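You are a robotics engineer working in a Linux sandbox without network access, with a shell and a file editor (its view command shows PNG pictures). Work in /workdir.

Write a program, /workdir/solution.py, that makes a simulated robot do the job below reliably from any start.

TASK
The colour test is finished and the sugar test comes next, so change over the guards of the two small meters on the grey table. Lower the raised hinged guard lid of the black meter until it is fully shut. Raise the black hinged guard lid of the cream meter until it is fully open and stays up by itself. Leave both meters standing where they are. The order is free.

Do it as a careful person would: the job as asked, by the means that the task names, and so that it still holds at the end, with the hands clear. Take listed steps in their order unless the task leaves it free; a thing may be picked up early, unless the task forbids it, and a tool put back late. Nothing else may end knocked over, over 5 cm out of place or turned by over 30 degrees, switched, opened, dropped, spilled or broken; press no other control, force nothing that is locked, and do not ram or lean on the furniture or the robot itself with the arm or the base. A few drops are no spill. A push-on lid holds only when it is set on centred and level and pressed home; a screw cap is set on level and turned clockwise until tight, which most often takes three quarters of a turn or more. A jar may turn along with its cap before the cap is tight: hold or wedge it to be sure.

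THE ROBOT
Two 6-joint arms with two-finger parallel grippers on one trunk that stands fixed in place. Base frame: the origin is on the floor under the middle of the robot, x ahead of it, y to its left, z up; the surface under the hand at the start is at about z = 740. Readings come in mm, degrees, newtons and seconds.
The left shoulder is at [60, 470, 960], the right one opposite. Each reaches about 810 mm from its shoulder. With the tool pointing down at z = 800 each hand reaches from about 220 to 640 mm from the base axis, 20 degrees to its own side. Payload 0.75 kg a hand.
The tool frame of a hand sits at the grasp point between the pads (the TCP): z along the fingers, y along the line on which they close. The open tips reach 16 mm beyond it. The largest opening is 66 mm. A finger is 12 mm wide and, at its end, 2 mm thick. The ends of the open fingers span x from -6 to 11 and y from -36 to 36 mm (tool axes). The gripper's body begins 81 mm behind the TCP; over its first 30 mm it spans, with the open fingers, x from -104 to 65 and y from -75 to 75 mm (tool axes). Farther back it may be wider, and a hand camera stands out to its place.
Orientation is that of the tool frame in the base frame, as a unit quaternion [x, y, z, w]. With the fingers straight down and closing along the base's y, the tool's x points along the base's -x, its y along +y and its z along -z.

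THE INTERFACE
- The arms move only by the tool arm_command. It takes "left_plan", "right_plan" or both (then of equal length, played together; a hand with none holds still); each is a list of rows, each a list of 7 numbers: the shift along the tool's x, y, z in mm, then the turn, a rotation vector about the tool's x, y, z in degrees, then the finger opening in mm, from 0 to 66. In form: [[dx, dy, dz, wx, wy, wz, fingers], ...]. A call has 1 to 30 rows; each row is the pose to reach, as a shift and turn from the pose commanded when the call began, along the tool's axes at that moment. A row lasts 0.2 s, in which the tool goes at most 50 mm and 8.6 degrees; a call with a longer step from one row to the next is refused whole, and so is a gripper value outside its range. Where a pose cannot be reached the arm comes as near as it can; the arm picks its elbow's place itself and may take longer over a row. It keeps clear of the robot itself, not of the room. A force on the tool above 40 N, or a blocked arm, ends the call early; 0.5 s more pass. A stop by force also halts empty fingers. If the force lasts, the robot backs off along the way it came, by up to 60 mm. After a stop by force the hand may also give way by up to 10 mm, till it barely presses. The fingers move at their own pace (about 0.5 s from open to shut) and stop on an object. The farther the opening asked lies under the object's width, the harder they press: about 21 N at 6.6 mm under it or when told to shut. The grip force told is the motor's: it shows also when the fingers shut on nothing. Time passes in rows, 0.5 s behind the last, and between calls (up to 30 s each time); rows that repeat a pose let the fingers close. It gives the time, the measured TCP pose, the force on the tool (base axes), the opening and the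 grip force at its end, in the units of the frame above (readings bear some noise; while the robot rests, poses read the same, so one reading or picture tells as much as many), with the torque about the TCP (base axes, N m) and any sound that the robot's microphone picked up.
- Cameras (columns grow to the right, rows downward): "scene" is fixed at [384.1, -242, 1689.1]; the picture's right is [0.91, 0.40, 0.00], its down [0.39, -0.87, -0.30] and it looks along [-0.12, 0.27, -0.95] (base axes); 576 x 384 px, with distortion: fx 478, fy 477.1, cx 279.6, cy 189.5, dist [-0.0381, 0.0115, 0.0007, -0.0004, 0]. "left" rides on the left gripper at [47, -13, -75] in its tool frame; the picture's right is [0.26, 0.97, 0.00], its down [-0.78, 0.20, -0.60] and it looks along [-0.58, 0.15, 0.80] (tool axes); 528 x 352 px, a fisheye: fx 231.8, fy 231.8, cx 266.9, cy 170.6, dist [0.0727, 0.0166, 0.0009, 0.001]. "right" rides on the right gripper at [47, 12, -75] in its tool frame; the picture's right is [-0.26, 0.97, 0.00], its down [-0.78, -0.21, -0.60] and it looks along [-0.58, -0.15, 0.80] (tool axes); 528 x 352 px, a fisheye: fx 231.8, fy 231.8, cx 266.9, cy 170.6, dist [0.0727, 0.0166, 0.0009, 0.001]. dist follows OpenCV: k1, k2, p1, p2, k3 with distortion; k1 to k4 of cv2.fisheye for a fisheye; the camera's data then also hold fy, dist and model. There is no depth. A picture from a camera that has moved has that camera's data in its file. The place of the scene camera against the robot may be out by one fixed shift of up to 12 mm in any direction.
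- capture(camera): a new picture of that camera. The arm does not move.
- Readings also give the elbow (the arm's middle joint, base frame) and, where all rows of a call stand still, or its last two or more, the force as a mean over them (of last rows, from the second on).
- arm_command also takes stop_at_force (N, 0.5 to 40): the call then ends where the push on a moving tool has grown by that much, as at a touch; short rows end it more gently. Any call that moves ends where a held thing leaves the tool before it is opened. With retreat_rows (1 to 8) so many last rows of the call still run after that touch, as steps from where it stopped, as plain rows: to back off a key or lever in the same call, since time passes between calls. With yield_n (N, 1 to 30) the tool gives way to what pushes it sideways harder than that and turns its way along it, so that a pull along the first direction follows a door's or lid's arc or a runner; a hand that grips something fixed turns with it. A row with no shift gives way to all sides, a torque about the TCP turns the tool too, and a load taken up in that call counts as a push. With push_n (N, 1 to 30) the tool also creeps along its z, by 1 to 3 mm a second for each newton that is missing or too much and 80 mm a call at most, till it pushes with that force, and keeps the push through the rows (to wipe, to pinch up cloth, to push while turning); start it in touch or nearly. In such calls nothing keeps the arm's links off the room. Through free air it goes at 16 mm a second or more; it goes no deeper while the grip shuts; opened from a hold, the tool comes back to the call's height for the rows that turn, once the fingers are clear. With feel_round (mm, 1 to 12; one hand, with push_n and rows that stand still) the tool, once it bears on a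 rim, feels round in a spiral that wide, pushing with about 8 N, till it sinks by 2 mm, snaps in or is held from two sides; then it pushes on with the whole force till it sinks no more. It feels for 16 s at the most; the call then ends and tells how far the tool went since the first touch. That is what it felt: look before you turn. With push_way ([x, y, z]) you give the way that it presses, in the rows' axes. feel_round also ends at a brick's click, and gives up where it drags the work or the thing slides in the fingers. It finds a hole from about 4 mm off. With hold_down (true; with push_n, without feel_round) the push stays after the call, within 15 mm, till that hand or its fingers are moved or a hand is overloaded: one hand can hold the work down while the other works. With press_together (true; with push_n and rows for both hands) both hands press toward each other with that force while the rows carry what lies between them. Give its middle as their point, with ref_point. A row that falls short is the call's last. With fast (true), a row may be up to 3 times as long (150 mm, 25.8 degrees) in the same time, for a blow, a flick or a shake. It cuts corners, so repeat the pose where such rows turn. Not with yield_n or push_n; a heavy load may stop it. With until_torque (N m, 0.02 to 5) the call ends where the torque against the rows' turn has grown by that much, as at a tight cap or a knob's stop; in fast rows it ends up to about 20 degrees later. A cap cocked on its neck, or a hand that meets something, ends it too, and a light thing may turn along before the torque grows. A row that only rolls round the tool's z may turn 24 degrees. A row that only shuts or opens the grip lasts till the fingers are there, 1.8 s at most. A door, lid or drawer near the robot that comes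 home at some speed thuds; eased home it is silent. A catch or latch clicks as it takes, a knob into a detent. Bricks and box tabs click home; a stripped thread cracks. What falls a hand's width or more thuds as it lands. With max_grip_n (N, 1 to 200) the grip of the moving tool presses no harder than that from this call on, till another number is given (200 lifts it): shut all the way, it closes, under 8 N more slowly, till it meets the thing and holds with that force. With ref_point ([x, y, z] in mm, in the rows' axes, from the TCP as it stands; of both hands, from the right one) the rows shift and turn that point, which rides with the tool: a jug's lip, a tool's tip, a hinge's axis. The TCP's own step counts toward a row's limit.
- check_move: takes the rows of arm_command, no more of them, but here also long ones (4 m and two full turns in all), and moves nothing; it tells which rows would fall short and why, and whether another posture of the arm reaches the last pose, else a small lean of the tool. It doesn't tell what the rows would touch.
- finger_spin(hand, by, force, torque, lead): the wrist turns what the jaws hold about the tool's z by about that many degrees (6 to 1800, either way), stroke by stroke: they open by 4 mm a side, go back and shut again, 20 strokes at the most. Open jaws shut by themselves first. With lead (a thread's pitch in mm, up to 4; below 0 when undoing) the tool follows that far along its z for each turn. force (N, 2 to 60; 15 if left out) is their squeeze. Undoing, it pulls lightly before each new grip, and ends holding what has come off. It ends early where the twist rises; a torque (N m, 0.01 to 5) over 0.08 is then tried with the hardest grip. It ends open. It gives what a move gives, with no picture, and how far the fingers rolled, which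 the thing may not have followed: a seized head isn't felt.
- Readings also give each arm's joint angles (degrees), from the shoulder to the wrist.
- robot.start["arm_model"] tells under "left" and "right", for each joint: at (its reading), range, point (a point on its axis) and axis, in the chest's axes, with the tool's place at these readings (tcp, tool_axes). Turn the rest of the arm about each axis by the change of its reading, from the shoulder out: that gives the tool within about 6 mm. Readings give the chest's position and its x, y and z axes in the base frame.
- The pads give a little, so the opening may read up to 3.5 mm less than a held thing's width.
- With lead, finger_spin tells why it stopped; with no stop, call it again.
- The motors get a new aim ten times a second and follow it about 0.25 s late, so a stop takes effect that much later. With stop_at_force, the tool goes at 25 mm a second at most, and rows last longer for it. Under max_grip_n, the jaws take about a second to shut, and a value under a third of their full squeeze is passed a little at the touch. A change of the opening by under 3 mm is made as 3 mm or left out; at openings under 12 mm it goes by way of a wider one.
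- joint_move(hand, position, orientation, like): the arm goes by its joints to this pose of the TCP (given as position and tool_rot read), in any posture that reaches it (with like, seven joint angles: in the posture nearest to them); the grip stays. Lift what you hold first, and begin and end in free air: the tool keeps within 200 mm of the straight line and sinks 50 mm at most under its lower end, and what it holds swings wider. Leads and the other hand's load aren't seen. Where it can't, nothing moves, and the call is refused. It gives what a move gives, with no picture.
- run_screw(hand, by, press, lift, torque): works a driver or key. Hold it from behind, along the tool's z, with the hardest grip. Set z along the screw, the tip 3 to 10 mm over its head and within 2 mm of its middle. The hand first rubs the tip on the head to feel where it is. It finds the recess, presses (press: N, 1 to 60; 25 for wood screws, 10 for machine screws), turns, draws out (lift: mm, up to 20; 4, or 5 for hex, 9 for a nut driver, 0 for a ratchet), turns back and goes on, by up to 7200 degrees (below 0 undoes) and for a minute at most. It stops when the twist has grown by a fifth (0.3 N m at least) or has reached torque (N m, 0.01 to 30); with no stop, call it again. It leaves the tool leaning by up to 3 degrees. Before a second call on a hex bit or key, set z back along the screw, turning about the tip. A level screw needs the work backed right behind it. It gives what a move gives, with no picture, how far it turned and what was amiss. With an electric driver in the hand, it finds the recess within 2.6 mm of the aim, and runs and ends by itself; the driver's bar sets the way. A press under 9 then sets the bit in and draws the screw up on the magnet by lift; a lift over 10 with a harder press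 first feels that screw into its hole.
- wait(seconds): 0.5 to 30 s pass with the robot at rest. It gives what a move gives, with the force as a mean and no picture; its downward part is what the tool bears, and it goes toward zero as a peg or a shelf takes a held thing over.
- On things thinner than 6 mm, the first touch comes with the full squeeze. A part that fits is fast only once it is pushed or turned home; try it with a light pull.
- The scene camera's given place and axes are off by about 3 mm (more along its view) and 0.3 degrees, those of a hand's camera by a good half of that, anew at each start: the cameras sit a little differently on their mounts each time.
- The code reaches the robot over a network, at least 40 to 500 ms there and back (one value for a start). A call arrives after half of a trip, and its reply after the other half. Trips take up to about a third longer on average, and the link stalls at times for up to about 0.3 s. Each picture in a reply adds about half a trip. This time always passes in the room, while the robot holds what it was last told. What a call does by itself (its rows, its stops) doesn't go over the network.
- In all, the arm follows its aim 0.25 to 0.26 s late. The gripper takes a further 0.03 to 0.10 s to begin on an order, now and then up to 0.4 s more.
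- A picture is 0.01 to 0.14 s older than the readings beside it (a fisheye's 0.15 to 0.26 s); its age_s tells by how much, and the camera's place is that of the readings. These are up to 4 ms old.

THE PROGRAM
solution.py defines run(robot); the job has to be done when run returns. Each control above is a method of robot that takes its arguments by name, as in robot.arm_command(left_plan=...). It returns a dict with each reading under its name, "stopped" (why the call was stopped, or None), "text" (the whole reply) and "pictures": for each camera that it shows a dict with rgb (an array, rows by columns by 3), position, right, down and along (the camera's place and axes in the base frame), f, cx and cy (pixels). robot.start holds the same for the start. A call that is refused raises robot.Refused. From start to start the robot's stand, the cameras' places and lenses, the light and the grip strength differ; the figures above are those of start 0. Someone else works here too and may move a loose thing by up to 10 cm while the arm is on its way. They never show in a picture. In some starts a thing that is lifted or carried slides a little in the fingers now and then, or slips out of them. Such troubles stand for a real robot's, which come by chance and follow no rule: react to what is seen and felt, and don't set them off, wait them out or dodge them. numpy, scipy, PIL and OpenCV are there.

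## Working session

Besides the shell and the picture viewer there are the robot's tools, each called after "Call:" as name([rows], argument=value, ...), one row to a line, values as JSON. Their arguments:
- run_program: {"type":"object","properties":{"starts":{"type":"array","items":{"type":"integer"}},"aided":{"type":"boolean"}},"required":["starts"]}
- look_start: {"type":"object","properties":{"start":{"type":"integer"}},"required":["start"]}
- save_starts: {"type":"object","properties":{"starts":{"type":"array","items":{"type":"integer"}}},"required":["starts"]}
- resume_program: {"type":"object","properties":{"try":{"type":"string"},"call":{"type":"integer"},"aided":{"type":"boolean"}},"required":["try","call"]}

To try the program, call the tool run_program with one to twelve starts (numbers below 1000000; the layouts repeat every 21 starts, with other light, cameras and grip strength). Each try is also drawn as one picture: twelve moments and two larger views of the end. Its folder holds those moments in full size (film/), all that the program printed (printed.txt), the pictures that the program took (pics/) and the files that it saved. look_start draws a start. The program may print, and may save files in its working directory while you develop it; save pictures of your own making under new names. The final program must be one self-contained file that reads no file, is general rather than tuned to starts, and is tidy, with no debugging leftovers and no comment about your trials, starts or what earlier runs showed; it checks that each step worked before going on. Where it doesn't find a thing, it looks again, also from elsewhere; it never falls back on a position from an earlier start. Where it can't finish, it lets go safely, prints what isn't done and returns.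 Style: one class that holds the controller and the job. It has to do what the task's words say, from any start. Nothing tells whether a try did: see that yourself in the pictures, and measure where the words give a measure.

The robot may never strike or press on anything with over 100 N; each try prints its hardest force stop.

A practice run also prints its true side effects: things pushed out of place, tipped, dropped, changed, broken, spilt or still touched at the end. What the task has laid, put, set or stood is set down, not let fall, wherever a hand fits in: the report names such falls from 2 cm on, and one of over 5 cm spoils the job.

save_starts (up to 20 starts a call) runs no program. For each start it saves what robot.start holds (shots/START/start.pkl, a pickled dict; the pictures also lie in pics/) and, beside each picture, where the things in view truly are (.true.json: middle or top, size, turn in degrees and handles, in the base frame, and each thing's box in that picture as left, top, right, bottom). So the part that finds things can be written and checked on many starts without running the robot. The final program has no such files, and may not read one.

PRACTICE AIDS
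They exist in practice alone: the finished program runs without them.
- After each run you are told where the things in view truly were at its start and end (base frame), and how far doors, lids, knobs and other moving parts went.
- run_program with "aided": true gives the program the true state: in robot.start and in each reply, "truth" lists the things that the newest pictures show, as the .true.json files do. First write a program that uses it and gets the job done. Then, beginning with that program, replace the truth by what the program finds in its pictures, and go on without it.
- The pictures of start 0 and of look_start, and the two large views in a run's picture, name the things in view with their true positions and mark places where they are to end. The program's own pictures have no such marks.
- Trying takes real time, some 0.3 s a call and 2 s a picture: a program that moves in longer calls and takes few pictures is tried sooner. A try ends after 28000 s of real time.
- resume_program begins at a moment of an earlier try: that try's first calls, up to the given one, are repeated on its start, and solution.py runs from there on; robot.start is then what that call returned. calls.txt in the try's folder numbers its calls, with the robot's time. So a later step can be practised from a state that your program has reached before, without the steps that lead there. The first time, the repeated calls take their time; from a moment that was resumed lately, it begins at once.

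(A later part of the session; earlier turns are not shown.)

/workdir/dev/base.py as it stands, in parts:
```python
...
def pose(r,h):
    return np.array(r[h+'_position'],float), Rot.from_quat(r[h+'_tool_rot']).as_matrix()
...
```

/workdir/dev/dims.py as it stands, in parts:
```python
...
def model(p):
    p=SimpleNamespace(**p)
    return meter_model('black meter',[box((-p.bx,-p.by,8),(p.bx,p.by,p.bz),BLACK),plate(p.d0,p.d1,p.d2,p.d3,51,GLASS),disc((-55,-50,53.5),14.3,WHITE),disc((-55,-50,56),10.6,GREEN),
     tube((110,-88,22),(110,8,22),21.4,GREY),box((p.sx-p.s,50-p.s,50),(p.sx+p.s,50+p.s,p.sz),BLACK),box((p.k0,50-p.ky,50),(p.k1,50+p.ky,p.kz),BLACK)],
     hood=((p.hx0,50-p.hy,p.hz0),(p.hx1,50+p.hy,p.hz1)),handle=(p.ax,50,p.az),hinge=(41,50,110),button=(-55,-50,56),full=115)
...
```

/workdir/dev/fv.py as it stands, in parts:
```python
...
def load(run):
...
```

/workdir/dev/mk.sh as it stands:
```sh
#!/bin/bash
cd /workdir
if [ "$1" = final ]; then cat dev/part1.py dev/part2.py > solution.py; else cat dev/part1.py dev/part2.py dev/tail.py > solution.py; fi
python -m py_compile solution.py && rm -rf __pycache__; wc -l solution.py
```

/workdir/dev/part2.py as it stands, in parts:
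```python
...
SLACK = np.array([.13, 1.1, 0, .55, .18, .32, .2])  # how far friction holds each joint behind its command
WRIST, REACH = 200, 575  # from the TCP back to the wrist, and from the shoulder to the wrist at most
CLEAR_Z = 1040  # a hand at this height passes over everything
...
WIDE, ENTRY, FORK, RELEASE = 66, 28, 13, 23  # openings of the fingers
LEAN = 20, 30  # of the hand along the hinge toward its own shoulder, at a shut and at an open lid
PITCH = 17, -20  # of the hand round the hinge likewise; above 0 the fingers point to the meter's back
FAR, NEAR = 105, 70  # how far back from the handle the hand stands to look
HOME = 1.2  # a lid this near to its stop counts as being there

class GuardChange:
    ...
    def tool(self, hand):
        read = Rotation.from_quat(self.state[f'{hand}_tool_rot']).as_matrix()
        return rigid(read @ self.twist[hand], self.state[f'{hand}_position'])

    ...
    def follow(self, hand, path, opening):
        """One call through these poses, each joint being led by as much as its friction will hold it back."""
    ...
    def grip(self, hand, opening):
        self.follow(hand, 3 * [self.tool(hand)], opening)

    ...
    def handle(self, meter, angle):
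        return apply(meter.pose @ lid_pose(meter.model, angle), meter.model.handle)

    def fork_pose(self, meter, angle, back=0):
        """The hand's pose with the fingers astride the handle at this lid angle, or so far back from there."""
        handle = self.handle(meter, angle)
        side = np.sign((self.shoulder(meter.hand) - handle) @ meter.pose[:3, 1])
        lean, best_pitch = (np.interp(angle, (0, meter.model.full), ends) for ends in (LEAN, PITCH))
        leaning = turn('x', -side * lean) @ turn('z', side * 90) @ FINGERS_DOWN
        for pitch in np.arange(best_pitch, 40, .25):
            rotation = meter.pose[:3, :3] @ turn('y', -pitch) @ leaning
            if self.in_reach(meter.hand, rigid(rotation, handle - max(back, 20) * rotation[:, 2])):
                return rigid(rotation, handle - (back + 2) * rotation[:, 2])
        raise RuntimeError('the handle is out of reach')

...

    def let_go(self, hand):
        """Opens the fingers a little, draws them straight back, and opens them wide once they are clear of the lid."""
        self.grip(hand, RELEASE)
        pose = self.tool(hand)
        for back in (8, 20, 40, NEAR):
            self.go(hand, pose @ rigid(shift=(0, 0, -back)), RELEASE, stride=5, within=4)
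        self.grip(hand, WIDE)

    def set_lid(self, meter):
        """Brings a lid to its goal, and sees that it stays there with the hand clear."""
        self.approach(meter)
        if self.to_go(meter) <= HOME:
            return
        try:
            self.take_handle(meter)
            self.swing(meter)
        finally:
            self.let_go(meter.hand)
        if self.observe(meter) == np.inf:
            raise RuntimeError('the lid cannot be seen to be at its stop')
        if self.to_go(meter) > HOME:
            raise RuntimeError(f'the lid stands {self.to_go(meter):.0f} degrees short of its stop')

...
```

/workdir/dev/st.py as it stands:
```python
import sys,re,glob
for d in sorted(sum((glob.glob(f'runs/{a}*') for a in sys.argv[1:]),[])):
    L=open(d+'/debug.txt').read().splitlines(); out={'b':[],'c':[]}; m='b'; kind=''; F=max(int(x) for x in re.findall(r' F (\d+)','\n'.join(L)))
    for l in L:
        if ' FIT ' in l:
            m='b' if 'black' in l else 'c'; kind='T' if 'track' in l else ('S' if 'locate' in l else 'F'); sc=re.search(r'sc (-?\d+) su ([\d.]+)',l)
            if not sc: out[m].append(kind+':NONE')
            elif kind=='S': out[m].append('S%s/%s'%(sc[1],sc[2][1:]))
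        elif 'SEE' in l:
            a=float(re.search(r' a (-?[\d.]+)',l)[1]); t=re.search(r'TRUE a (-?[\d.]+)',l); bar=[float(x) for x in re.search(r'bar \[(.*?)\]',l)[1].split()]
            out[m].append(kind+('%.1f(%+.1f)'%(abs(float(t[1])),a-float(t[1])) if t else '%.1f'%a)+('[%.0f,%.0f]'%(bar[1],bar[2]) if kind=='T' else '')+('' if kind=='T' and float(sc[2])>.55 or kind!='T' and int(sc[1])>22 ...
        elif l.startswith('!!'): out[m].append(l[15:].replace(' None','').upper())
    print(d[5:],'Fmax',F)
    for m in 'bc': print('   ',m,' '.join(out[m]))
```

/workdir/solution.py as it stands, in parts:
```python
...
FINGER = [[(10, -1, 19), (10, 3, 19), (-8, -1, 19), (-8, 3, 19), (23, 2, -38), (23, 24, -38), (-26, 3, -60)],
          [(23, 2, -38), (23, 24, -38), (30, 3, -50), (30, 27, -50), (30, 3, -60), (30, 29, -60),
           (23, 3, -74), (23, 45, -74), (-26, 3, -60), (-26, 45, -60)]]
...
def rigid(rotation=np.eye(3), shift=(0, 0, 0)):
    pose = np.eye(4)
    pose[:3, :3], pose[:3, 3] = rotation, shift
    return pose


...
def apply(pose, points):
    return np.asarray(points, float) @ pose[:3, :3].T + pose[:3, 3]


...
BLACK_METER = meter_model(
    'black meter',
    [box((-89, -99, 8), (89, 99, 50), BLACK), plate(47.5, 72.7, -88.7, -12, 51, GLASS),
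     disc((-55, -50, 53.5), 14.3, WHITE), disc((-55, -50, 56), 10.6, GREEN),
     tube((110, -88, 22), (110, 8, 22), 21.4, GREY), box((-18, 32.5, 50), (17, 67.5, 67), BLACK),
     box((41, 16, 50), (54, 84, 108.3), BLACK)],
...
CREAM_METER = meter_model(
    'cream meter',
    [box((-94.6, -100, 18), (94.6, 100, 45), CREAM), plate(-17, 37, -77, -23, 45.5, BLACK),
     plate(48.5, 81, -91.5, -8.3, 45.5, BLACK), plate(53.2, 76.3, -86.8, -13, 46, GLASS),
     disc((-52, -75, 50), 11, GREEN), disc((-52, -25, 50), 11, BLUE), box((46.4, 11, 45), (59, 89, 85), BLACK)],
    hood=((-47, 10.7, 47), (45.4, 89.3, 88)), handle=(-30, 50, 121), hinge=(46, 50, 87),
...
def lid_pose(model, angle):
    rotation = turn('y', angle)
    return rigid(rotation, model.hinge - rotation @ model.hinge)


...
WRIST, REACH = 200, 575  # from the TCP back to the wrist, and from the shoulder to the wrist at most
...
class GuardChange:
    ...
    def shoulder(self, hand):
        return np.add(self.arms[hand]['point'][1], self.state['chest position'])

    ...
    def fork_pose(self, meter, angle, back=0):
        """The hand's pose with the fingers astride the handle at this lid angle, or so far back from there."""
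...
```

```bash
cd /workdir; grep -v FIT runs/008_start9/debug.txt | cut -c1-200 | awk '/ l swing/{f=1} f' | sed -n '7,62p'
```

```text
 58 153.3 l swing 9 to [524.9 119.4 897.2] err [ 2.   0.5 -2.4  0.1  0.7  0.4] F 19 w 12.9 0.1 J [ 27  50   0  47  30  81 115]
      SEE handle_offset<swing a 103.1 pos [432.4  68.  739.1] twist [-0.7  1.4 -1.5] bar [ 0.6 -2.1  2.4] TRUE a 103.2 at [430.0, 70.0] yaw 0
 60 159.3 l swing 15 to [537.4 119.3 884.9] err [-0.9  0.1  3.5 -0.4 -0.4 -1.1] F 9 w 15.0 5.0 J [ 27  50   0  50  30  76 111]
      SEE handle_offset<swing a 110.1 pos [432.4  68.  739.3] twist [-0.6  1.5 -1.4] bar [-0.2 -0.2  2.7] TRUE a 110.0 at [430.0, 70.0] yaw 0
 62 163.8 l grip<let_go 3 to [536.5 119.4 888.4] err [-0.8  0.2  0.9  0.1  0.1 -0.4] F 22 w 23.1 0.1 J [ 27  50   0  49  30  77 110]
 63 165.4 l go<let_go 2 to [536.9 123.6 896.1] err [ 3.5 -0.9 -4.4  0.2 -0.3  1. ] F 10 w 23.4 0.7 J [ 26  50   0  49  30  77 111]
 64 167.1 l go<let_go 2 to [536.9 123.6 896.1] err [ 0.3  1.9 -6.3  0.1  0.6  0.5] F 30 w 23.1 0.1 J [ 26  49   0  50  30  77 111]
 65 169.1 l go<let_go 4 to [538.6 129.7 906.3] err [ 0.9  2.6 -1.5  0.3  0.1  0.2] F 8 w 23.1 0.0 J [ 26  48   0  48  30  79 111]
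 66 171.4 l go<let_go 5 to [541.5 139.7 923.4] err [-0.2  0.8  1.3  0.3  0.1  0.2] F 8 w 23.1 0.1 J [ 25  47   0  47  30  82 111]
 67 173.9 l go<let_go 6 to [545.8 154.8 949. ] err [ 0.7  0.8  1.3 -0.2  0.1  0.2] F 9 w 23.1 0.0 J [ 23  46   0  44  30  86 112]
 68 176.0 l grip<let_go 3 to [546.5 155.6 950.3] err [ 0.1  0.   1.2 -0.1 -0.2  0.1] F 8 w 65.8 0.0 J [ 23  46   0  44  30  86 112]
      SEE observe a 107.6 pos [433.5  67.4 739.2] twist [-0.3  1.4 -1.1] bar [ 0.2  1.7 74.6] TRUE a 108.1 at [430.0, 70.0] yaw 0
!! arm_command TROUBLE RuntimeError('the lid stands 2 degrees short of its stop')
 70 181.6 l go<travel<approach 5 to [ 513.   177.3 1040. ] err [-0.2  3.4 -0.3  0.2  0.7  0.1] F 8 w 65.8 0.0 J [ 22  35   0  47  30  94 115]
 71 183.1 l go<travel<approach 1 to [ 519.2  186.6 1040. ] err [ 0.3  3.4  3.9 -0.4 -0.3  0.2] F 33 w 65.8 0.1 J [ 21  33   0  50  29  91 114]
 72 185.2 l go<travel<approach 4 to [544.7 170.9 980.6] err [ 1.4  1.3  6.8 -0.4 -1.   0.1] F 24 w 65.8 0.0 J [ 22  40   0  47  28  86 112]
      SEE observe<approach a 107.6 pos [433.5  67.3 739.2] twist [-0.4  1.4 -1.3] bar [ -2.9   2.4 113.7] TRUE a 108.1 at [430.0, 70.0] yaw 0
 74 190.8 l go<approach 5 to [543.3 153.3 950.2] err [ 1.1 -1.2  1.1 -0.1 -0.4 -0. ] F 27 w 65.8 0.1 J [ 24  44   0  47  29  84 113]
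      SEE observe<approach a 107.6 pos [433.5  67.6 739.5] twist [-0.3  1.4 -1.2] bar [-2.1  1.6 72. ] TRUE a 108.1 at [430.0, 70.0] yaw 0
 76 196.0 l grip<take_handle 3 to [544.4 152.1 951.3] err [ 0.6 -1.2  0.  -0.1 -0.1  0. ] F 25 w 27.6 0.1 J [ 24  45   0  46  29  83 113]
 77 198.8 l go<take_handle 7 to [539.5 134.8 917.7] err [-0.  -0.4 -4.1  0.4  0.4  0.1] F 22 w 27.6 0.1 J [ 26  48   0  47  29  81 113]
 78 201.7 l go<take_handle 8 to [535.  118.9 890.3] err [-1.  -1.3 -4.2  0.   0.3  0.1] F 10 w 27.6 0.0 J [ 27  50   0  48  30  78 113]
 79 203.7 l grip<take_handle 3 to [534.  117.6 886.1] err [-1.7 -0.1 -1.   0.3  0.3 -0.3] F 24 w 12.9 0.3 J [ 27  51   0  48  30  78 113]
      SEE handle_offset<swing a 107.9 pos [432.5  67.7 739.2] twist [-0.6  1.5 -1.5] bar [ 1.2 -1.1 -3.1] TRUE a 107.9 at [430.0, 70.0] yaw 0
 81 208.2 l swing 8 to [538.5 119.  884.8] err [-4.2 -1.5 -0.3  0.1  0.1 -1.5] F 26 w 14.0 4.2 J [ 27  50   0  49  30  77 111]
      SEE handle_offset<swing a 108.9 pos [432.2  67.8 739.6] twist [-0.8  1.4 -1.6] bar [ 1.  -0.1 -2.9] TRUE a 108.6 at [430.0, 70.0] yaw 0
 83 211.9 l grip<let_go 3 to [534.3 117.5 884.5] err [ 2.3  0.2  0.3 -0.  -0.2  0.9] F 28 w 23.4 1.3 J [ 27  50   0  49  30  76 111]
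 84 213.6 l go<let_go 2 to [537.7 121.7 891.7] err [-0.2 -2.6 -3.1  0.1  0.1  0.2] F 9 w 23.4 0.6 J [ 27  50   0  48  30  77 112]
 85 215.7 l go<let_go 4 to [539.4 127.6 901.9] err [ 5.6  1.4  1.6 -0.2 -0.6  0.9] F 22 w 23.1 0.1 J [ 26  49   0  48  30  78 112]
 86 217.4 l go<let_go 2 to [539.4 127.6 901.9] err [ 1.   2.  -0.1 -0.3  0.2  0.2] F 31 w 23.1 0.1 J [ 26  49   0  49  30  78 111]
 87 219.4 l go<let_go 4 to [542.2 137.6 919.1] err [ 0.3 -0.4  1.  -0.4  0.2 -0. ] F 8 w 23.1 0.1 J [ 25  48   0  47  30  81 112]
 88 221.9 l go<let_go 6 to [546.4 152.5 944.8] err [ 1.3  0.1  2.5  0.1 -0.5  0.2] F 12 w 23.1 0.1 J [ 24  46   0  44  29  85 112]
 89 224.0 l grip<let_go 3 to [547.7 152.6 947.3] err [ 0.8  0.8  2.8  0.1 -0.3 -0. ] F 8 w 65.8 0.0 J [ 24  46   0  44  29  85 113]
      SEE observe a 109.5 pos [435.2  67.3 739. ] twist [-0.3  1.5 -1.4] bar [-0.8  1.2 73.9] TRUE a 110.0 at [432.0, 70.0] yaw 0
 91 229.6 l go<travel<park 6 to [ 510.7  177.9 1040. ] err [-0.7  1.8  1.2  0.1  0.1  0.1] F 22 w 65.8 0.1 J [ 22  33   0  50  29  92 115]
 92 235.7 l go<travel<park 24 to [ 300.  480. 1080.] err [-5.   0.6  3.8 -1.  -1.6  0.1] F 13 w 65.8 0.1 J [ -4 -25   0 110   2  92  -5]
```

```bash
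cd /workdir; cat > dev/cl.py <<'E'
import sys,pickle; sys.path.insert(0,'.')
from solution import *
import solution as S
np.set_printoptions(precision=1,suppress=True,linewidth=170)
st=pickle.load(open('shots/0/start.pkl','rb'))
G=GuardChange(SimpleNamespace(start=st))
rng=np.random.default_rng(0)
def cloud(op):
    P=[]
    for side in(-1,1):
        for b in FINGER:
            c=np.add(b,(0,op/2,0))*(1,side,1); w=rng.dirichlet(np.ones(len(c))*.08,6000); P.append(w@c)
    return np.vstack(P)
def clear(m,T,a,op):
    p=apply(np.linalg.inv(m.pose@lid_pose(m.model,a))@T,cloud(op)); lo,hi=m.model.hood
    d=np.maximum(lo-p,p-hi); d=np.where(d.max(1)<0,d.max(1),np.linalg.norm(np.maximum(d,0),axis=1)); return d.min()
for M,hand,ys in((CREAM_METER,'left',(20,70)),(BLACK_METER,'right',(-250,-200))):
  for x,y in((380,ys[0]),(380,ys[1]),(430,ys[1])):
    m=SimpleNamespace(model=M,hand=hand,pose=rigid(np.eye(3),(x,y,740)))
    for a in (0,M.full):
        T=G.fork_pose(m,a); print(M.name,x,y,a,'z',T[:3,2]*100,'reach %.0f'%np.linalg.norm(apply(T,(0,0,-WRIST))-G.shoulder(hand)),[np.array([clear(m,T@rigid(shift=(0,0,z)),a,op) for z in(5,0,-10)]) for op in(13,23,28)])
E
python dev/cl.py
```

```text
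cream meter 380 20 0 z [ 27.5 -34.2 -89.9] reach 414 [array([ 7.8, 12.3, 21.3]), array([ 6.4, 10.9, 19.9]), array([ 5.6, 10.1, 19.1])]
cream meter 380 20 110 z [-27.5 -50.  -82.1] reach 573 [array([ 9.3, 10.9, 13.4]), array([4.7, 6. , 8.7]), array([2.2, 3.6, 6.3])]
cream meter 380 70 0 z [ 27.5 -34.2 -89.9] reach 375 [array([ 7.8, 12.3, 21.3]), array([ 6.4, 10.9, 19.9]), array([ 5.6, 10.1, 19.1])]
cream meter 380 70 110 z [-29.6 -50.  -81.4] reach 552 [array([10. , 11.5, 14. ]), array([5.4, 6.6, 9.3]), array([3. , 4.3, 6.9])]
cream meter 430 70 0 z [ 27.5 -34.2 -89.9] reach 408 [array([ 7.8, 12.3, 21.3]), array([ 6.4, 10.9, 19.9]), array([ 5.6, 10.1, 19.1])]
cream meter 430 70 110 z [-16.2 -50.  -85.1] reach 573 [array([5.5, 6.8, 9.6]), array([0.8, 2. , 4.9]), array([-1.1, -0. ,  2.4])]
black meter 380 -250 0 z [ 27.5  34.2 -89.9] reach 329 [array([ 7.6, 12.1, 21.1]), array([ 6.2, 10.7, 19.7]), array([ 5.4,  9.9, 18.9])]
black meter 380 -250 115 z [-29.6  50.  -81.4] reach 518 [array([ 8.6,  9.9, 12.5]), array([3.8, 5.1, 7.8]), array([1.4, 2.7, 5.4])]
black meter 380 -200 0 z [ 27.5  34.2 -89.9] reach 362 [array([ 7.6, 12.1, 21.1]), array([ 6.2, 10.7, 19.7]), array([ 5.4,  9.9, 18.9])]
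black meter 380 -200 115 z [-29.6  50.  -81.4] reach 537 [array([ 8.6,  9.9, 12.6]), array([3.9, 5.4, 7.9]), array([1.6, 2.7, 5.4])]
black meter 430 -200 0 z [ 27.5  34.2 -89.9] reach 397 [array([ 7.6, 12.1, 21.1]), array([ 6.2, 10.7, 19.7]), array([ 5.4,  9.9, 18.9])]
black meter 430 -200 115 z [-23.5  50.  -83.4] reach 571 [array([ 6.6,  8. , 10.6]), array([2. , 3.1, 6. ]), array([-0.4,  0.8,  3.6])]
```

```bash
cd /workdir; ls runs/008_start9/pics | tail -30 | tr '\n' ' '; ls runs/008_start9/film; for d in runs/008*; do echo $d $(grep ' l swing' $d/debug.txt | sed 's/.* w \([0-9.]*\) \([0-9.]*\) J.*/\1:\2/' | tr '\n' ' ') '|' $(grep ' r swing' $d/debug.txt | sed 's/.* w \([0-9.]*\) \([0-9.]*\) J.*/\1:\2/' | tr '\n' ' '); done
```

```text
053_scene.json 053_scene.png 057_left.json 057_left.png 061_left.json 061_left.png 070_left.json 070_left.png 073_left.json 073_left.png 075_left.json 075_left.png 078_left.json 078_left.png 080_left.json 080_left.png 083_left.json 083_left.png 092_left.json 092_left.png 097_left.json 097_left.png 099_left.json 099_left.png 105_left.json 105_left.png 108_left.json 108_left.png 117_left.json 117_left.png 00_0s.png
01_11s.png
02_32s.png
03_44s.png
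04_60s.png
05_83s.png
06_100s.png
07_123s.png
08_149s.png
09_169s.png
10_208s.png
11_236s.png
runs/008_start10 13.2:0.8 13.0:0.4 13.0:0.2 13.0:0.1 14.1:2.7 | 13.0:0.1 13.0:0.1 13.0:0.4 13.2:0.7 13.0:0.1
runs/008_start11 13.2:0.2 12.9:0.2 12.9:0.3 12.9:0.2 14.6:5.2 | 12.9:0.2 12.9:0.8 12.9:0.3 12.9:0.1 13.2:0.1
runs/008_start12 13.1:0.4 13.1:0.7 13.1:0.1 13.1:0.1 14.7:3.4 | 13.1:0.1 13.1:0.1 13.1:0.1 13.1:0.5 13.1:0.4
runs/008_start13 13.3:0.5 13.3:0.2 12.9:0.0 12.9:0.1 15.0:6.1 | 12.9:0.1 12.9:0.0 12.9:0.2 13.3:0.2 13.3:0.1
runs/008_start14 13.2:0.2 13.2:0.3 12.9:0.2 12.9:0.1 14.2:3.7 | 12.9:0.1 12.9:0.2 12.9:0.3 12.9:0.0 13.2:1.1
runs/008_start6 13.1:0.4 13.1:0.0 13.0:0.0 13.0:0.0 14.6:3.8 | 13.0:0.1 13.0:0.1 13.0:0.2 13.1:0.2 13.1:0.6
runs/008_start8 13.2:0.2 13.2:0.2 13.0:0.2 13.0:0.1 14.6:3.0 | 13.0:0.0 13.0:0.1 13.0:0.4 13.2:0.2 13.0:0.0
runs/008_start9 12.9:0.4 12.9:0.3 12.9:0.4 12.9:0.1 15.0:5.0 14.0:4.2 | 12.9:0.1 12.9:0.4 12.9:0.3 12.9:0.2 12.9:0.1
```

View /workdir/runs/008_start9/film/10_208s.png

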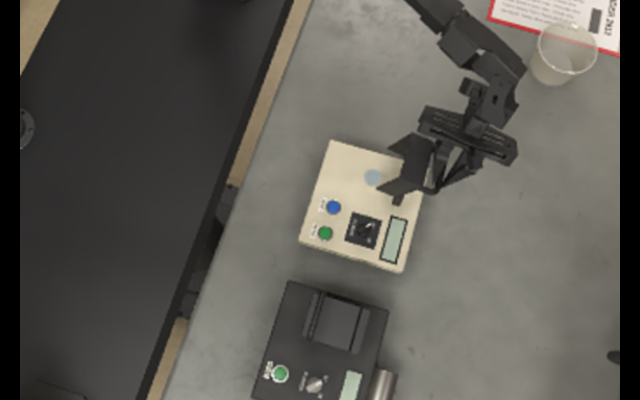

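View /workdir/runs/008_start9/pics/108_left.png

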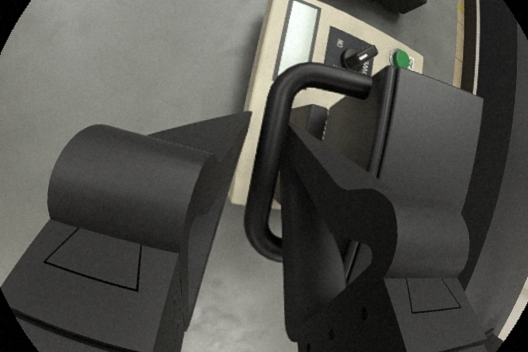

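```bash
cd /workdir; python - <<'E'
s=open('dev/part2.py').read()
def rep(a,b):
    global s
    assert s.count(a)==1,(a,s.count(a))
    s=s.replace(a,b)
rep("WRIST, REACH = 200, 575","WRIST, REACH = 200, 585")
rep("HOME = 1.2 ","HOME = 1.5 ")
rep("""FAR, NEAR = 105""","""DEPTH = 1, 4  # of the handle beyond the TCP likewise
FAR, NEAR = 105""")
rep("""        lean, best_pitch = (np.interp(angle, (0, meter.model.full), ends) for ends in (LEAN, PITCH))
""","""        lean, best_pitch, depth = (np.interp(angle, (0, meter.model.full), ends) for ends in (LEAN, PITCH, DEPTH))
""")
rep("(back + 2) * rotation","(back + depth) * rotation")
rep('''    def let_go(self, hand):
        """Opens the fingers a little, draws them straight back, and opens them wide once they are clear of the lid."""
        self.grip(hand, RELEASE)
        pose = self.tool(hand)
''','''    def let_go(self, meter):
        """Opens the fingers a little, draws them straight back, and opens them wide once they are clear of the lid.

        The hand goes on a little the lid's way as they part, so that neither finger turns the lid back.
        """
        hand, pose = meter.hand, self.tool(meter.hand)
        onward = (self.handle(meter, meter.angle + meter.way) - self.handle(meter, meter.angle)) @ pose[:3, 1]
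        parting = [pose @ rigid(shift=(0, np.sign(onward) * shift, 0)) for shift in range(4)]
        self.follow(hand, parting, RELEASE)
        pose = parting[-1]
''')
rep("self.let_go(meter.hand)","self.let_go(meter)")
open('dev/part2.py','w').write(s)
E
dev/mk.sh; python - <<'E'
import json,glob
for s in range(21):
    th=sum((json.load(open(f))['things'] for k in (s,s+21) for f in glob.glob(f'/workdir/shots/{k}/pics/*.true.json')),[])
    print(s,{tuple(t['centre'][:2]) for t in th if t['name']=='refractometer'},end='; ')
E
```

```text
734 solution.py
0 {(380.0, 20.0)}; 1 {(430.0, 70.0)}; 2 {(380.0, 70.0)}; 3 {(380.0, 20.0)}; 4 {(430.0, 70.0)}; 5 {(380.0, 70.0)}; 6 {(380.0, 20.0)}; 7 {(430.0, 70.0)}; 8 {(380.0, 70.0)}; 9 {(430.0, 70.0)}; 10 {(380.0, 70.0)}; 11 {(430.0, 70.0)}; 12 {(380.0, 70.0)}; 13 {(430.0, 70.0)}; 14 {(380.0, 70.0)}; 15 {(380.0, 70.0)}; 16 {(380.0, 70.0)}; 17 {(380.0, 70.0)}; 18 {(380.0, 70.0)}; 19 {(380.0, 70.0)}; 20 {(380.0, 70.0)}; 
```

Call:
run_program(starts=[9,22,25,28,30,32,21,24], aided=true)

```text
start 9: the program ran to its end; ended at 191 s after 71 calls; force stops 0; side effects: none; picture: runs/009_start9/film.png
truly, at the start (base frame, mm): colour meter lid middle [480.0, -150.0, 903.0], turned to 115.0 degrees (shut 0.0, open 115.0); refractometer lid middle [418.0, 120.0, 820.0], turned to -0.0 degrees (shut 0.0, open 110.0); refractometer zero button middle [378.0, 45.0, 788.0], slid to -0.0 (shut 0.0, open 4.0); refractometer power switch middle [440.0, 20.0, 798.0], turned to 0.0 degrees (shut 0.0, open 90.0); refractometer read button middle [378.0, -5.0, 788.0], slid to -0.0 (shut 0.0, open 4.0); refractometer middle [430.0, 70.0, 783.0], turned -90.0 degrees; colour meter read button middle [375.0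, -250.0, 793.0], slid to -0.0 (shut 0.0, open 4.0); colour meter power switch middle [433.0, -250.0, 803.0], turned to 0.0 degrees (shut 0.0, open 90.0); colour meter middle [451.0, -200.0, 794.0], turned -90.0 degrees
truly, at the end (base frame, mm): colour meter lid middle [419.0, -150.0, 836.0], turned to -0.0 degrees (shut 0.0, open 115.0); refractometer lid middle [490.0, 120.0, 884.0], turned to 110.0 degrees (shut 0.0, open 110.0); colour meter read button middle [375.0, -250.0, 793.0], slid to -0.0 (shut 0.0, open 4.0); colour meter power switch middle [433.0, -250.0, 803.0], turned to 0.0 degrees (shut 0.0, open 90.0); colour meter middle [451.0, -200.0, 794.0], turned -90.0 degrees
truly, parts that move: colour meter lid turns from 0 (shut) to 115 (open) degrees: 115 at the start, -0 to 115 on the way, -0 at the end; refractometer lid turns from 0 (shut) to 110 (open) degrees: -0 at the start, -0 to 110 on the way, 110 at the end; refractometer zero button slides from 0 (shut) to 4 (open) mm: -0 at the start, -0 to -0 on the way, -0 at the end; refractometer power switch turns from 0 (shut) to 90 (open) degrees: 0 at the start, 0 to 0 on the way, 0 at the end; refractometer read button slides from 0 (shut) to 4 (open) mm: -0 at the start, -0 to -0 on the way, -0 at the end; colour meter read button slides from 0 (shut) to 4 (open) mm: -0 at the start, -0 to -0 on the way, -0 at the end; colour meter power switch turns from 0 (shut) to 90 (open) degrees: 0 at the start, 0 to 0 on the way, 0 at the end
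The lid of the black meter is fully shut.
The lid of the cream meter is fully open.

start 22: the program ran to its end; ended at 181 s after 70 calls; force stops 0; side effects: none; picture: runs/009_start22/film.png
truly, at the start (base frame, mm): colour meter lid middle [480.0, -150.0, 903.0], turned to 115.0 degrees (shut 0.0, open 115.0); refractometer lid middle [418.0, 120.0, 820.0], turned to -0.0 degrees (shut 0.0, open 110.0); refractometer zero button middle [378.0, 45.0, 788.0], slid to -0.0 (shut 0.0, open 4.0); refractometer read button middle [378.0, -5.0, 788.0], slid to -0.0 (shut 0.0, open 4.0); refractometer power switch middle [440.0, 20.0, 798.0], turned to 0.0 degrees (shut 0.0, open 90.0); refractometer middle [430.0, 70.0, 783.0], turned -90.0 degrees
truly, at the end (base frame, mm): colour meter lid middle [419.0, -150.0, 836.0], turned to -0.0 degrees (shut 0.0, open 115.0); refractometer lid middle [490.0, 120.0, 884.0], turned to 110.0 degrees (shut 0.0, open 110.0); colour meter read button middle [375.0, -250.0, 793.0], slid to -0.0 (shut 0.0, open 4.0); colour meter power switch middle [433.0, -250.0, 803.0], turned to 0.0 degrees (shut 0.0, open 90.0); colour meter middle [451.0, -200.0, 794.0], turned -90.0 degrees
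truly, parts that move: colour meter lid turns from 0 (shut) to 115 (open) degrees: 115 at the start, -0 to 115 on the way, -0 at the end; refractometer lid turns from 0 (shut) to 110 (open) degrees: -0 at the start, -0 to 110 on the way, 110 at the end; refractometer zero button slides from 0 (shut) to 4 (open) mm: -0 at the start, -0 to -0 on the way, -0 at the end; refractometer read button slides from 0 (shut) to 4 (open) mm: -0 at the start, -0 to -0 on the way, -0 at the end; refractometer power switch turns from 0 (shut) to 90 (open) degrees: 0 at the start, 0 to 0 on the way, 0 at the end; colour meter read button slides from 0 (shut) to 4 (open) mm: -0 at the start, -0 to -0 on the way, -0 at the end; colour meter power switch turns from 0 (shut) to 90 (open) degrees: 0 at the start, 0 to 0 on the way, 0 at the end
The lid of the black meter is fully shut.
The lid of the cream meter is fully open.

start 25: the program ran to its end; ended at 165 s after 68 calls; force stops 0; side effects: none; picture: runs/009_start25/film.png
truly, at the start (base frame, mm): colour meter lid middle [480.0, -150.0, 903.0], turned to 115.0 degrees (shut 0.0, open 115.0); refractometer lid middle [418.0, 120.0, 820.0], turned to -0.0 degrees (shut 0.0, open 110.0); refractometer read button middle [378.0, -5.0, 788.0], slid to -0.0 (shut 0.0, open 4.0); refractometer zero button middle [378.0, 45.0, 788.0], slid to -0.0 (shut 0.0, open 4.0); colour meter read button middle [375.0, -250.0, 793.0], slid to -0.0 (shut 0.0, open 4.0); refractometer power switch middle [440.0, 20.0, 798.0], turned to 0.0 degrees (shut 0.0, open 90.0); colour meter power switch middle [433.0, -250.0, 803.0], turned to 0.0 degrees (shut 0.0, open 90.0); refractometer middle [430.0, 70.0, 783.0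], turned -90.0 degrees; colour meter middle [451.0, -200.0, 794.0], turned -90.0 degrees
truly, at the end (base frame, mm): colour meter lid middle [420.0, -150.0, 836.0], turned to -0.0 degrees (shut 0.0, open 115.0); refractometer lid middle [491.0, 120.0, 884.0], turned to 110.0 degrees (shut 0.0, open 110.0); colour meter read button middle [375.0, -250.0, 793.0], slid to -0.0 (shut 0.0, open 4.0); colour meter power switch middle [433.0, -250.0, 803.0], turned to 0.0 degrees (shut 0.0, open 90.0); colour meter middle [451.0, -200.0, 794.0], turned -90.0 degrees
truly, parts that move: colour meter lid turns from 0 (shut) to 115 (open) degrees: 115 at the start, -0 to 115 on the way, -0 at the end; refractometer lid turns from 0 (shut) to 110 (open) degrees: -0 at the start, -0 to 110 on the way, 110 at the end; refractometer read button slides from 0 (shut) to 4 (open) mm: -0 at the start, -0 to -0 on the way, -0 at the end; refractometer zero button slides from 0 (shut) to 4 (open) mm: -0 at the start, -0 to -0 on the way, -0 at the end; colour meter read button slides from 0 (shut) to 4 (open) mm: -0 at the start, -0 to -0 on the way, -0 at the end; refractometer power switch turns from 0 (shut) to 90 (open) degrees: 0 at the start, 0 to 0 on the way, 0 at the end; colour meter power switch turns from 0 (shut) to 90 (open) degrees: 0 at the start, 0 to 0 on the way, 0 at the end
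The lid of the black meter is fully shut.
The lid of the cream meter is fully open.

start 28: the program ran to its end; ended at 174 s after 70 calls; force stops 0; side effects: none; picture: runs/009_start28/film.png
truly, at the start (base frame, mm): colour meter lid middle [480.0, -150.0, 903.0], turned to 115.0 degrees (shut 0.0, open 115.0); refractometer lid middle [418.0, 120.0, 820.0], turned to -0.0 degrees (shut 0.0, open 110.0); refractometer zero button middle [378.0, 45.0, 788.0], slid to -0.0 (shut 0.0, open 4.0); refractometer read button middle [378.0, -5.0, 788.0], slid to -0.0 (shut 0.0, open 4.0); refractometer power switch middle [440.0, 20.0, 798.0], turned to 0.0 degrees (shut 0.0, open 90.0); refractometer middle [430.0, 70.0, 783.0], turned -90.0 degrees
truly, at the end (base frame, mm): colour meter lid middle [419.0, -150.0, 836.0], turned to -0.0 degrees (shut 0.0, open 115.0); refractometer lid middle [490.0, 120.0, 884.0], turned to 110.0 degrees (shut 0.0, open 110.0); colour meter read button middle [375.0, -250.0, 793.0], slid to -0.0 (shut 0.0, open 4.0); colour meter power switch middle [433.0, -250.0, 803.0], turned to 0.0 degrees (shut 0.0, open 90.0); colour meter middle [451.0, -200.0, 794.0], turned -90.0 degrees
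truly, parts that move: colour meter lid turns from 0 (shut) to 115 (open) degrees: 115 at the start, -0 to 115 on the way, -0 at the end; refractometer lid turns from 0 (shut) to 110 (open) degrees: -0 at the start, -0 to 110 on the way, 110 at the end; refractometer zero button slides from 0 (shut) to 4 (open) mm: -0 at the start, -0 to -0 on the way, -0 at the end; refractometer read button slides from 0 (shut) to 4 (open) mm: -0 at the start, -0 to -0 on the way, -0 at the end; refractometer power switch turns from 0 (shut) to 90 (open) degrees: 0 at the start, 0 to 0 on the way, 0 at the end; colour meter read button slides from 0 (shut) to 4 (open) mm: -0 at the start, -0 to -0 on the way, -0 at the end; colour meter power switch turns from 0 (shut) to 90 (open) degrees: 0 at the start, 0 to 0 on the way, 0 at the end
The lid of the black meter is fully shut.
The lid of the cream meter is fully open.

start 30: the program ran to its end; ended at 192 s after 70 calls; force stops 0; side effects: none; picture: runs/009_start30/film.png
truly, at the start (base frame, mm): colour meter lid middle [480.0, -150.0, 903.0], turned to 115.0 degrees (shut 0.0, open 115.0); refractometer lid middle [418.0, 120.0, 820.0], turned to -0.0 degrees (shut 0.0, open 110.0); colour meter power switch middle [433.0, -250.0, 803.0], turned to 0.0 degrees (shut 0.0, open 90.0); colour meter read button middle [375.0, -250.0, 793.0], slid to -0.0 (shut 0.0, open 4.0); refractometer zero button middle [378.0, 45.0, 788.0], slid to -0.0 (shut 0.0, open 4.0); colour meter middle [451.0, -200.0, 794.0], turned -90.0 degrees; refractometer power switch middle [440.0, 20.0, 798.0], turned to 0.0 degrees (shut 0.0, open 90.0); refractometer read button middle [378.0, -5.0, 788.0], slid to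 -0.0 (shut 0.0, open 4.0); refractometer middle [430.0, 70.0, 783.0], turned -90.0 degrees
truly, at the end (base frame, mm): colour meter lid middle [419.0, -150.0, 836.0], turned to -0.0 degrees (shut 0.0, open 115.0); refractometer lid middle [490.0, 120.0, 884.0], turned to 110.0 degrees (shut 0.0, open 110.0); colour meter read button middle [375.0, -250.0, 793.0], slid to -0.0 (shut 0.0, open 4.0); colour meter power switch middle [433.0, -250.0, 803.0], turned to 0.0 degrees (shut 0.0, open 90.0); colour meter middle [451.0, -200.0, 794.0], turned -90.0 degrees
truly, parts that move: colour meter lid turns from 0 (shut) to 115 (open) degrees: 115 at the start, -0 to 115 on the way, -0 at the end; refractometer lid turns from 0 (shut) to 110 (open) degrees: -0 at the start, -0 to 110 on the way, 110 at the end; colour meter power switch turns from 0 (shut) to 90 (open) degrees: 0 at the start, 0 to 0 on the way, 0 at the end; colour meter read button slides from 0 (shut) to 4 (open) mm: -0 at the start, -0 to -0 on the way, -0 at the end; refractometer zero button slides from 0 (shut) to 4 (open) mm: -0 at the start, -0 to -0 on the way, -0 at the end; refractometer power switch turns from 0 (shut) to 90 (open) degrees: 0 at the start, 0 to 0 on the way, 0 at the end; refractometer read button slides from 0 (shut) to 4 (open) mm: -0 at the start, -0 to -0 on the way, -0 at the end
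The lid of the black meter is fully shut.
The lid of the cream meter is fully open.

start 32: the program ran to its end; ended at 175 s after 67 calls; force stops 0; side effects: none; picture: runs/009_start32/film.png
truly, at the start (base frame, mm): colour meter lid middle [480.0, -150.0, 903.0], turned to 115.0 degrees (shut 0.0, open 115.0); refractometer lid middle [418.0, 120.0, 820.0], turned to -0.0 degrees (shut 0.0, open 110.0); refractometer zero button middle [378.0, 45.0, 788.0], slid to -0.0 (shut 0.0, open 4.0); refractometer power switch middle [440.0, 20.0, 798.0], turned to 0.0 degrees (shut 0.0, open 90.0); refractometer read button middle [378.0, -5.0, 788.0], slid to -0.0 (shut 0.0, open 4.0); colour meter read button middle [375.0, -250.0, 793.0], slid to -0.0 (shut 0.0, open 4.0); colour meter power switch middle [433.0, -250.0, 803.0], turned to 0.0 degrees (shut 0.0, open 90.0); refractometer middle [430.0, 70.0, 783.0], turned -90.0 degrees; colour meter middle [451.0, -200.0, 794.0], turned -90.0 degrees
truly, at the end (base frame, mm): colour meter lid middle [419.0, -150.0, 836.0], turned to -0.0 degrees (shut 0.0, open 115.0); refractometer lid middle [490.0, 120.0, 884.0], turned to 110.0 degrees (shut 0.0, open 110.0); colour meter read button middle [375.0, -250.0, 793.0], slid to -0.0 (shut 0.0, open 4.0); colour meter power switch middle [433.0, -250.0, 803.0], turned to 0.0 degrees (shut 0.0, open 90.0); colour meter middle [451.0, -200.0, 794.0], turned -90.0 degrees
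truly, parts that move: colour meter lid turns from 0 (shut) to 115 (open) degrees: 115 at the start, -0 to 115 on the way, -0 at the end; refractometer lid turns from 0 (shut) to 110 (open) degrees: -0 at the start, -0 to 110 on the way, 110 at the end; refractometer zero button slides from 0 (shut) to 4 (open) mm: -0 at the start, -0 to -0 on the way, -0 at the end; refractometer power switch turns from 0 (shut) to 90 (open) degrees: 0 at the start, 0 to 0 on the way, 0 at the end; refractometer read button slides from 0 (shut) to 4 (open) mm: -0 at the start, -0 to -0 on the way, -0 at the end; colour meter read button slides from 0 (shut) to 4 (open) mm: -0 at the start, -0 to -0 on the way, -0 at the end; colour meter power switch turns from 0 (shut) to 90 (open) degrees: 0 at the start, 0 to 0 on the way, 0 at the end
The lid of the black meter is fully shut.
The lid of the cream meter is fully open.

start 21: the program ran to its end; ended at 160 s after 67 calls; force stops 0; side effects: none; picture: runs/009_start21/film.png
truly, at the start (base frame, mm): colour meter lid middle [430.0, -200.0, 903.0], turned to 115.0 degrees (shut 0.0, open 115.0); refractometer lid middle [368.0, 70.0, 820.0], turned to -0.0 degrees (shut 0.0, open 110.0); colour meter power switch middle [383.0, -300.0, 803.0], turned to 0.0 degrees (shut 0.0, open 90.0); colour meter read button middle [325.0, -300.0, 793.0], slid to -0.0 (shut 0.0, open 4.0); colour meter middle [401.0, -250.0, 794.0], turned -90.0 degrees; refractometer zero button middle [328.0, -5.0, 788.0], slid to -0.0 (shut 0.0, open 4.0); refractometer read button middle [328.0, -55.0, 788.0], slid to -0.0 (shut 0.0, open 4.0); refractometer power switch middle [390.0, -30.0, 798.0], turned to 0.0 degrees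 (shut 0.0, open 90.0); refractometer middle [380.0, 20.0, 783.0], turned -90.0 degrees
truly, at the end (base frame, mm): colour meter lid middle [369.0, -200.0, 836.0], turned to -0.0 degrees (shut 0.0, open 115.0); refractometer lid middle [440.0, 70.0, 884.0], turned to 110.0 degrees (shut 0.0, open 110.0); colour meter read button middle [325.0, -300.0, 793.0], slid to -0.0 (shut 0.0, open 4.0); colour meter power switch middle [383.0, -300.0, 803.0], turned to 0.0 degrees (shut 0.0, open 90.0); colour meter middle [401.0, -250.0, 794.0], turned -90.0 degrees
truly, parts that move: colour meter lid turns from 0 (shut) to 115 (open) degrees: 115 at the start, -0 to 115 on the way, -0 at the end; refractometer lid turns from 0 (shut) to 110 (open) degrees: -0 at the start, -0 to 110 on the way, 110 at the end; colour meter power switch turns from 0 (shut) to 90 (open) degrees: 0 at the start, 0 to 0 on the way, 0 at the end; colour meter read button slides from 0 (shut) to 4 (open) mm: -0 at the start, -0 to -0 on the way, -0 at the end; refractometer zero button slides from 0 (shut) to 4 (open) mm: -0 at the start, -0 to -0 on the way, -0 at the end; refractometer read button slides from 0 (shut) to 4 (open) mm: -0 at the start, -0 to -0 on the way, -0 at the end; refractometer power switch turns from 0 (shut) to 90 (open) degrees: 0 at the start, 0 to 0 on the way, 0 at the end
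The lid of the black meter is fully shut.
The lid of the cream meter is fully open.

start 24: the program ran to its end; ended at 162 s after 69 calls; force stops 0; side effects: none; picture: runs/009_start24/film.png
truly, at the start (base frame, mm): colour meter lid middle [430.0, -200.0, 903.0], turned to 115.0 degrees (shut 0.0, open 115.0); refractometer lid middle [368.0, 70.0, 820.0], turned to -0.0 degrees (shut 0.0, open 110.0); refractometer zero button middle [328.0, -5.0, 788.0], slid to -0.0 (shut 0.0, open 4.0); colour meter power switch middle [383.0, -300.0, 803.0], turned to 0.0 degrees (shut 0.0, open 90.0); refractometer power switch middle [390.0, -30.0, 798.0], turned to 0.0 degrees (shut 0.0, open 90.0); refractometer middle [380.0, 20.0, 783.0], turned -90.0 degrees; colour meter read button middle [325.0, -300.0, 793.0], slid to -0.0 (shut 0.0, open 4.0); refractometer read button middle [328.0, -55.0, 788.0], slid to -0.0 (shut 0.0, open 4.0); colour meter middle [401.0, -250.0, 794.0], turned -90.0 degrees
truly, at the end (base frame, mm): colour meter lid middle [369.0, -200.0, 836.0], turned to -0.0 degrees (shut 0.0, open 115.0); refractometer lid middle [440.0, 70.0, 884.0], turned to 110.0 degrees (shut 0.0, open 110.0); colour meter read button middle [325.0, -300.0, 793.0], slid to -0.0 (shut 0.0, open 4.0); colour meter power switch middle [383.0, -300.0, 803.0], turned to 0.0 degrees (shut 0.0, open 90.0); colour meter middle [401.0, -250.0, 794.0], turned -90.0 degrees
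truly, parts that move: colour meter lid turns from 0 (shut) to 115 (open) degrees: 115 at the start, -0 to 115 on the way, -0 at the end; refractometer lid turns from 0 (shut) to 110 (open) degrees: -0 at the start, -0 to 110 on the way, 110 at the end; refractometer zero button slides from 0 (shut) to 4 (open) mm: -0 at the start, -0 to -0 on the way, -0 at the end; colour meter power switch turns from 0 (shut) to 90 (open) degrees: 0 at the start, 0 to 0 on the way, 0 at the end; refractometer power switch turns from 0 (shut) to 90 (open) degrees: 0 at the start, 0 to 0 on the way, 0 at the end; colour meter read button slides from 0 (shut) to 4 (open) mm: -0 at the start, -0 to -0 on the way, -0 at the end; refractometer read button slides from 0 (shut) to 4 (open) mm: -0 at the start, -0 to -0 on the way, -0 at the end
The lid of the black meter is fully shut.
The lid of the cream meter is fully open.
```

```bash
cd /workdir; python dev/st.py 009; for d in runs/009*; do echo $d $(grep ' l swing' $d/debug.txt | sed 's/.* w \([0-9.]*\) \([0-9.]*\) J.*/\1:\2/' | tail -n +5| tr '\n' ' ') '|' $(grep ' l .*let_go' $d/debug.txt | sed 's/.* w \([0-9.]*\) \([0-9.]*\) J.*/\2/' | tr '\n' ' ') '|' $(grep ' r .*let_go' $d/debug.txt | sed 's/.* w \([0-9.]*\) \([0-9.]*\) J.*/\2/' | tr '\n' ' '); done
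```

```text
009_start21 Fmax 36
    b S42/.71 F115.0(+0.9) F115.0(+0.2) T114.9(-0.5)[-0,1] T89.2(+1.3)[-1,1] T62.8(+0.3)[1,5] T35.6(+0.5)[0,5] T9.4(+0.5)[-1,4] THUD T0.0(+1.1)[2,-1] F0.0(+0.5)
    c S86/.87 F0.0(+0.5) F0.0(-0.3) T0.0(+0.4)[1,0] T28.0(-0.2)[1,2] T56.1(+0.1)[-1,1] T84.0(-0.2)[-0,2] T101.1(+0.3)[-1,2] T110.0(-0.5)[-0,3] F110.0(-0.8)
009_start22 Fmax 37
    b S32/.59 F115.0(+0.0) F115.0(+0.2) T114.9(+0.1)[0,3] T85.8(+2.0)[-1,2] T58.1(-0.4)[-2,4] T29.6(-0.1)[-2,5] T8.4(+0.4)[-2,4] T0.0(-2.0)[1,2] F0.0(+0.4)
    c S79/.86 F0.0(+0.4) F0.0(-0.6) T0.9(+0.3)[2,-1] T27.8(+0.0)[0,2] T56.1(+0.1)[1,2] T85.7(-0.5)[-0,2] T102.5(-0.1)[-1,5] T110.0(-0.3)[1,-0] F110.0(-0.3)
009_start24 Fmax 34
    b S32/.61 F115.0(+0.3) F115.0(+0.1) T114.9(+0.2)[0,-1] T86.7(+1.1)[-1,3] T58.8(-1.2)[-2,4] T31.5(-0.4)[-2,5] T10.9(-0.5)[-2,4] THUD T0.0(-1.5)[1,-0] F0.0(+0.4)
    c S76/.83 F0.0(+0.2) F0.0(-1.0) T0.0(+0.2)[-2,-1] T23.2(-0.2)[3,5] T50.8(-0.7)[3,2] T78.8(+0.4)[2,-0] T100.1(-0.4)[1,4] T110.0(+0.3)[2,3] F110.0(-1.2)
009_start25 Fmax 35
    b S36/.83 F115.0(+0.3) F115.0(+0.0) T114.9(+0.9)[-0,-2] T87.2(+3.2)[-1,3] T59.3(+0.2)[0,4] T31.1(+0.3)[-1,6] T10.1(-0.6)[-1,6] THUD T0.0(-1.3)[-1,1] F0.0(-0.1)
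    c S87/.92 F0.0(+0.2) F0.0(-0.4) T0.5(+0.0)[1,-1] T27.7(-0.2)[0,2] T55.2(+0.5)[-0,2] T83.3(-0.6)[-0,2] T101.8(-0.2)[-1,3] T110.0(-0.1)[1,-1] F110.0(+0.6)
009_start28 Fmax 35
    b S41/.71 F115.0(-1.0) F115.0(-0.1) T115.0(+0.9)[1,3] T89.0(+2.6)[1,1] T61.6(-0.7)[1,6] T33.3(-0.2)[1,8] T9.2(+0.3)[1,6] T0.0(+0.8)[4,0] F0.0(+0.2)
    c S74/.85 F0.0(-0.8) F0.0(-0.2) T0.0(-0.2)[-2,-2] T24.1(-0.5)[1,3] T51.5(-0.5)[1,1] T79.5(-0.5)[-0,1] T102.5(+0.1)[-1,4] T110.0(+0.0)[0,-1] F110.0(+0.2)
009_start30 Fmax 38
    b S39/.70 F115.0(-0.9) F115.0(-0.2) T114.9(+0.0)[0,2] T85.8(+2.4)[-2,-2] T59.1(-0.5)[-1,5] T31.8(-0.2)[-1,6] T10.4(-1.3)[-1,5] T0.0(-1.4)[-1,2] F0.0(+0.7)
    c S77/.84 F0.0(-0.6) F0.0(-0.2) T0.0(-0.2)[4,0] T26.7(-0.1)[3,2] T54.6(-0.1)[3,2] T83.1(-1.0)[2,2] T101.6(-0.4)[2,3] T110.0(-0.5)[4,-2] F110.0(-0.4)
009_start32 Fmax 33
    b S43/.72 F115.0(-0.8) F115.0(-0.4) T114.9(+0.0)[1,3] T84.8(+3.7)[-2,-2] T58.1(+0.0)[-0,5] T29.9(+0.0)[-1,5] T9.7(+0.4)[-2,4] T0.0(-2.0)[1,4] F0.0(+0.4)
    c S79/.85 F0.0(-0.4) F0.0(-0.9) T0.1(+0.3)[1,-2] T27.3(-0.4)[2,-2] T55.0(-0.3)[2,-2] T84.5(-0.8)[-0,-3] T104.2(+0.3)[-0,2] T110.0(+0.0)[1,0] F110.0(+0.2)
009_start9 Fmax 37
    b S32/.74 F115.0(-1.6) F115.0(-0.4) T114.9(-1.0)[0,2] T87.3(-2.4)[-1,1] T60.3(-0.4)[-1,2] T34.0(+0.3)[-1,4] T9.3(+0.8)[-1,2] T0.0(+0.9)[1,-0] F0.0(+0.6)
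    c S81/.88 F0.0(+0.3) F0.0(-0.8) T1.8(-0.1)[-1,-1] T28.0(-0.2)[-1,3] T54.6(+0.0)[-1,3] T82.3(+0.0)[-2,1] T100.1(+0.3)[-2,2] T110.0(-0.4)[-1,-0] F110.0(+0.1)
runs/009_start21 14.0:3.2 | 2.2 0.9 0.3 0.1 0.1 0.0 0.0 | 0.1 0.0 0.1 0.0 0.0 0.1
runs/009_start22 13.8:2.3 | 2.5 0.3 0.8 0.0 0.0 0.1 0.1 | 0.0 0.4 0.0 0.1 0.0 0.1
runs/009_start24 13.9:3.6 | 1.9 0.2 0.5 0.0 0.0 0.2 0.2 0.1 | 0.1 0.1 0.1 0.0 0.2 0.0
runs/009_start25 14.1:2.7 | 2.7 1.3 1.0 0.0 0.1 0.1 | 0.1 0.1 0.1 0.0 0.0 0.1
runs/009_start28 14.1:3.4 | 1.0 0.2 0.6 0.0 0.1 0.0 0.0 0.0 | 0.0 0.0 0.1 0.1 0.0 0.1
runs/009_start30 14.8:2.7 | 1.7 0.8 1.4 0.0 0.0 0.0 0.1 0.0 | 0.0 0.0 0.1 0.0 0.1 0.0
runs/009_start32 14.0:3.4 | 1.9 1.3 0.8 0.1 0.0 0.0 0.0 | 0.1 0.7 0.0 0.0 0.1 0.1
runs/009_start9 14.3:2.5 | 1.9 0.5 0.6 0.1 0.0 0.0 0.1 0.0 0.1 | 0.1 0.0 0.1 0.0 0.1 0.0
```

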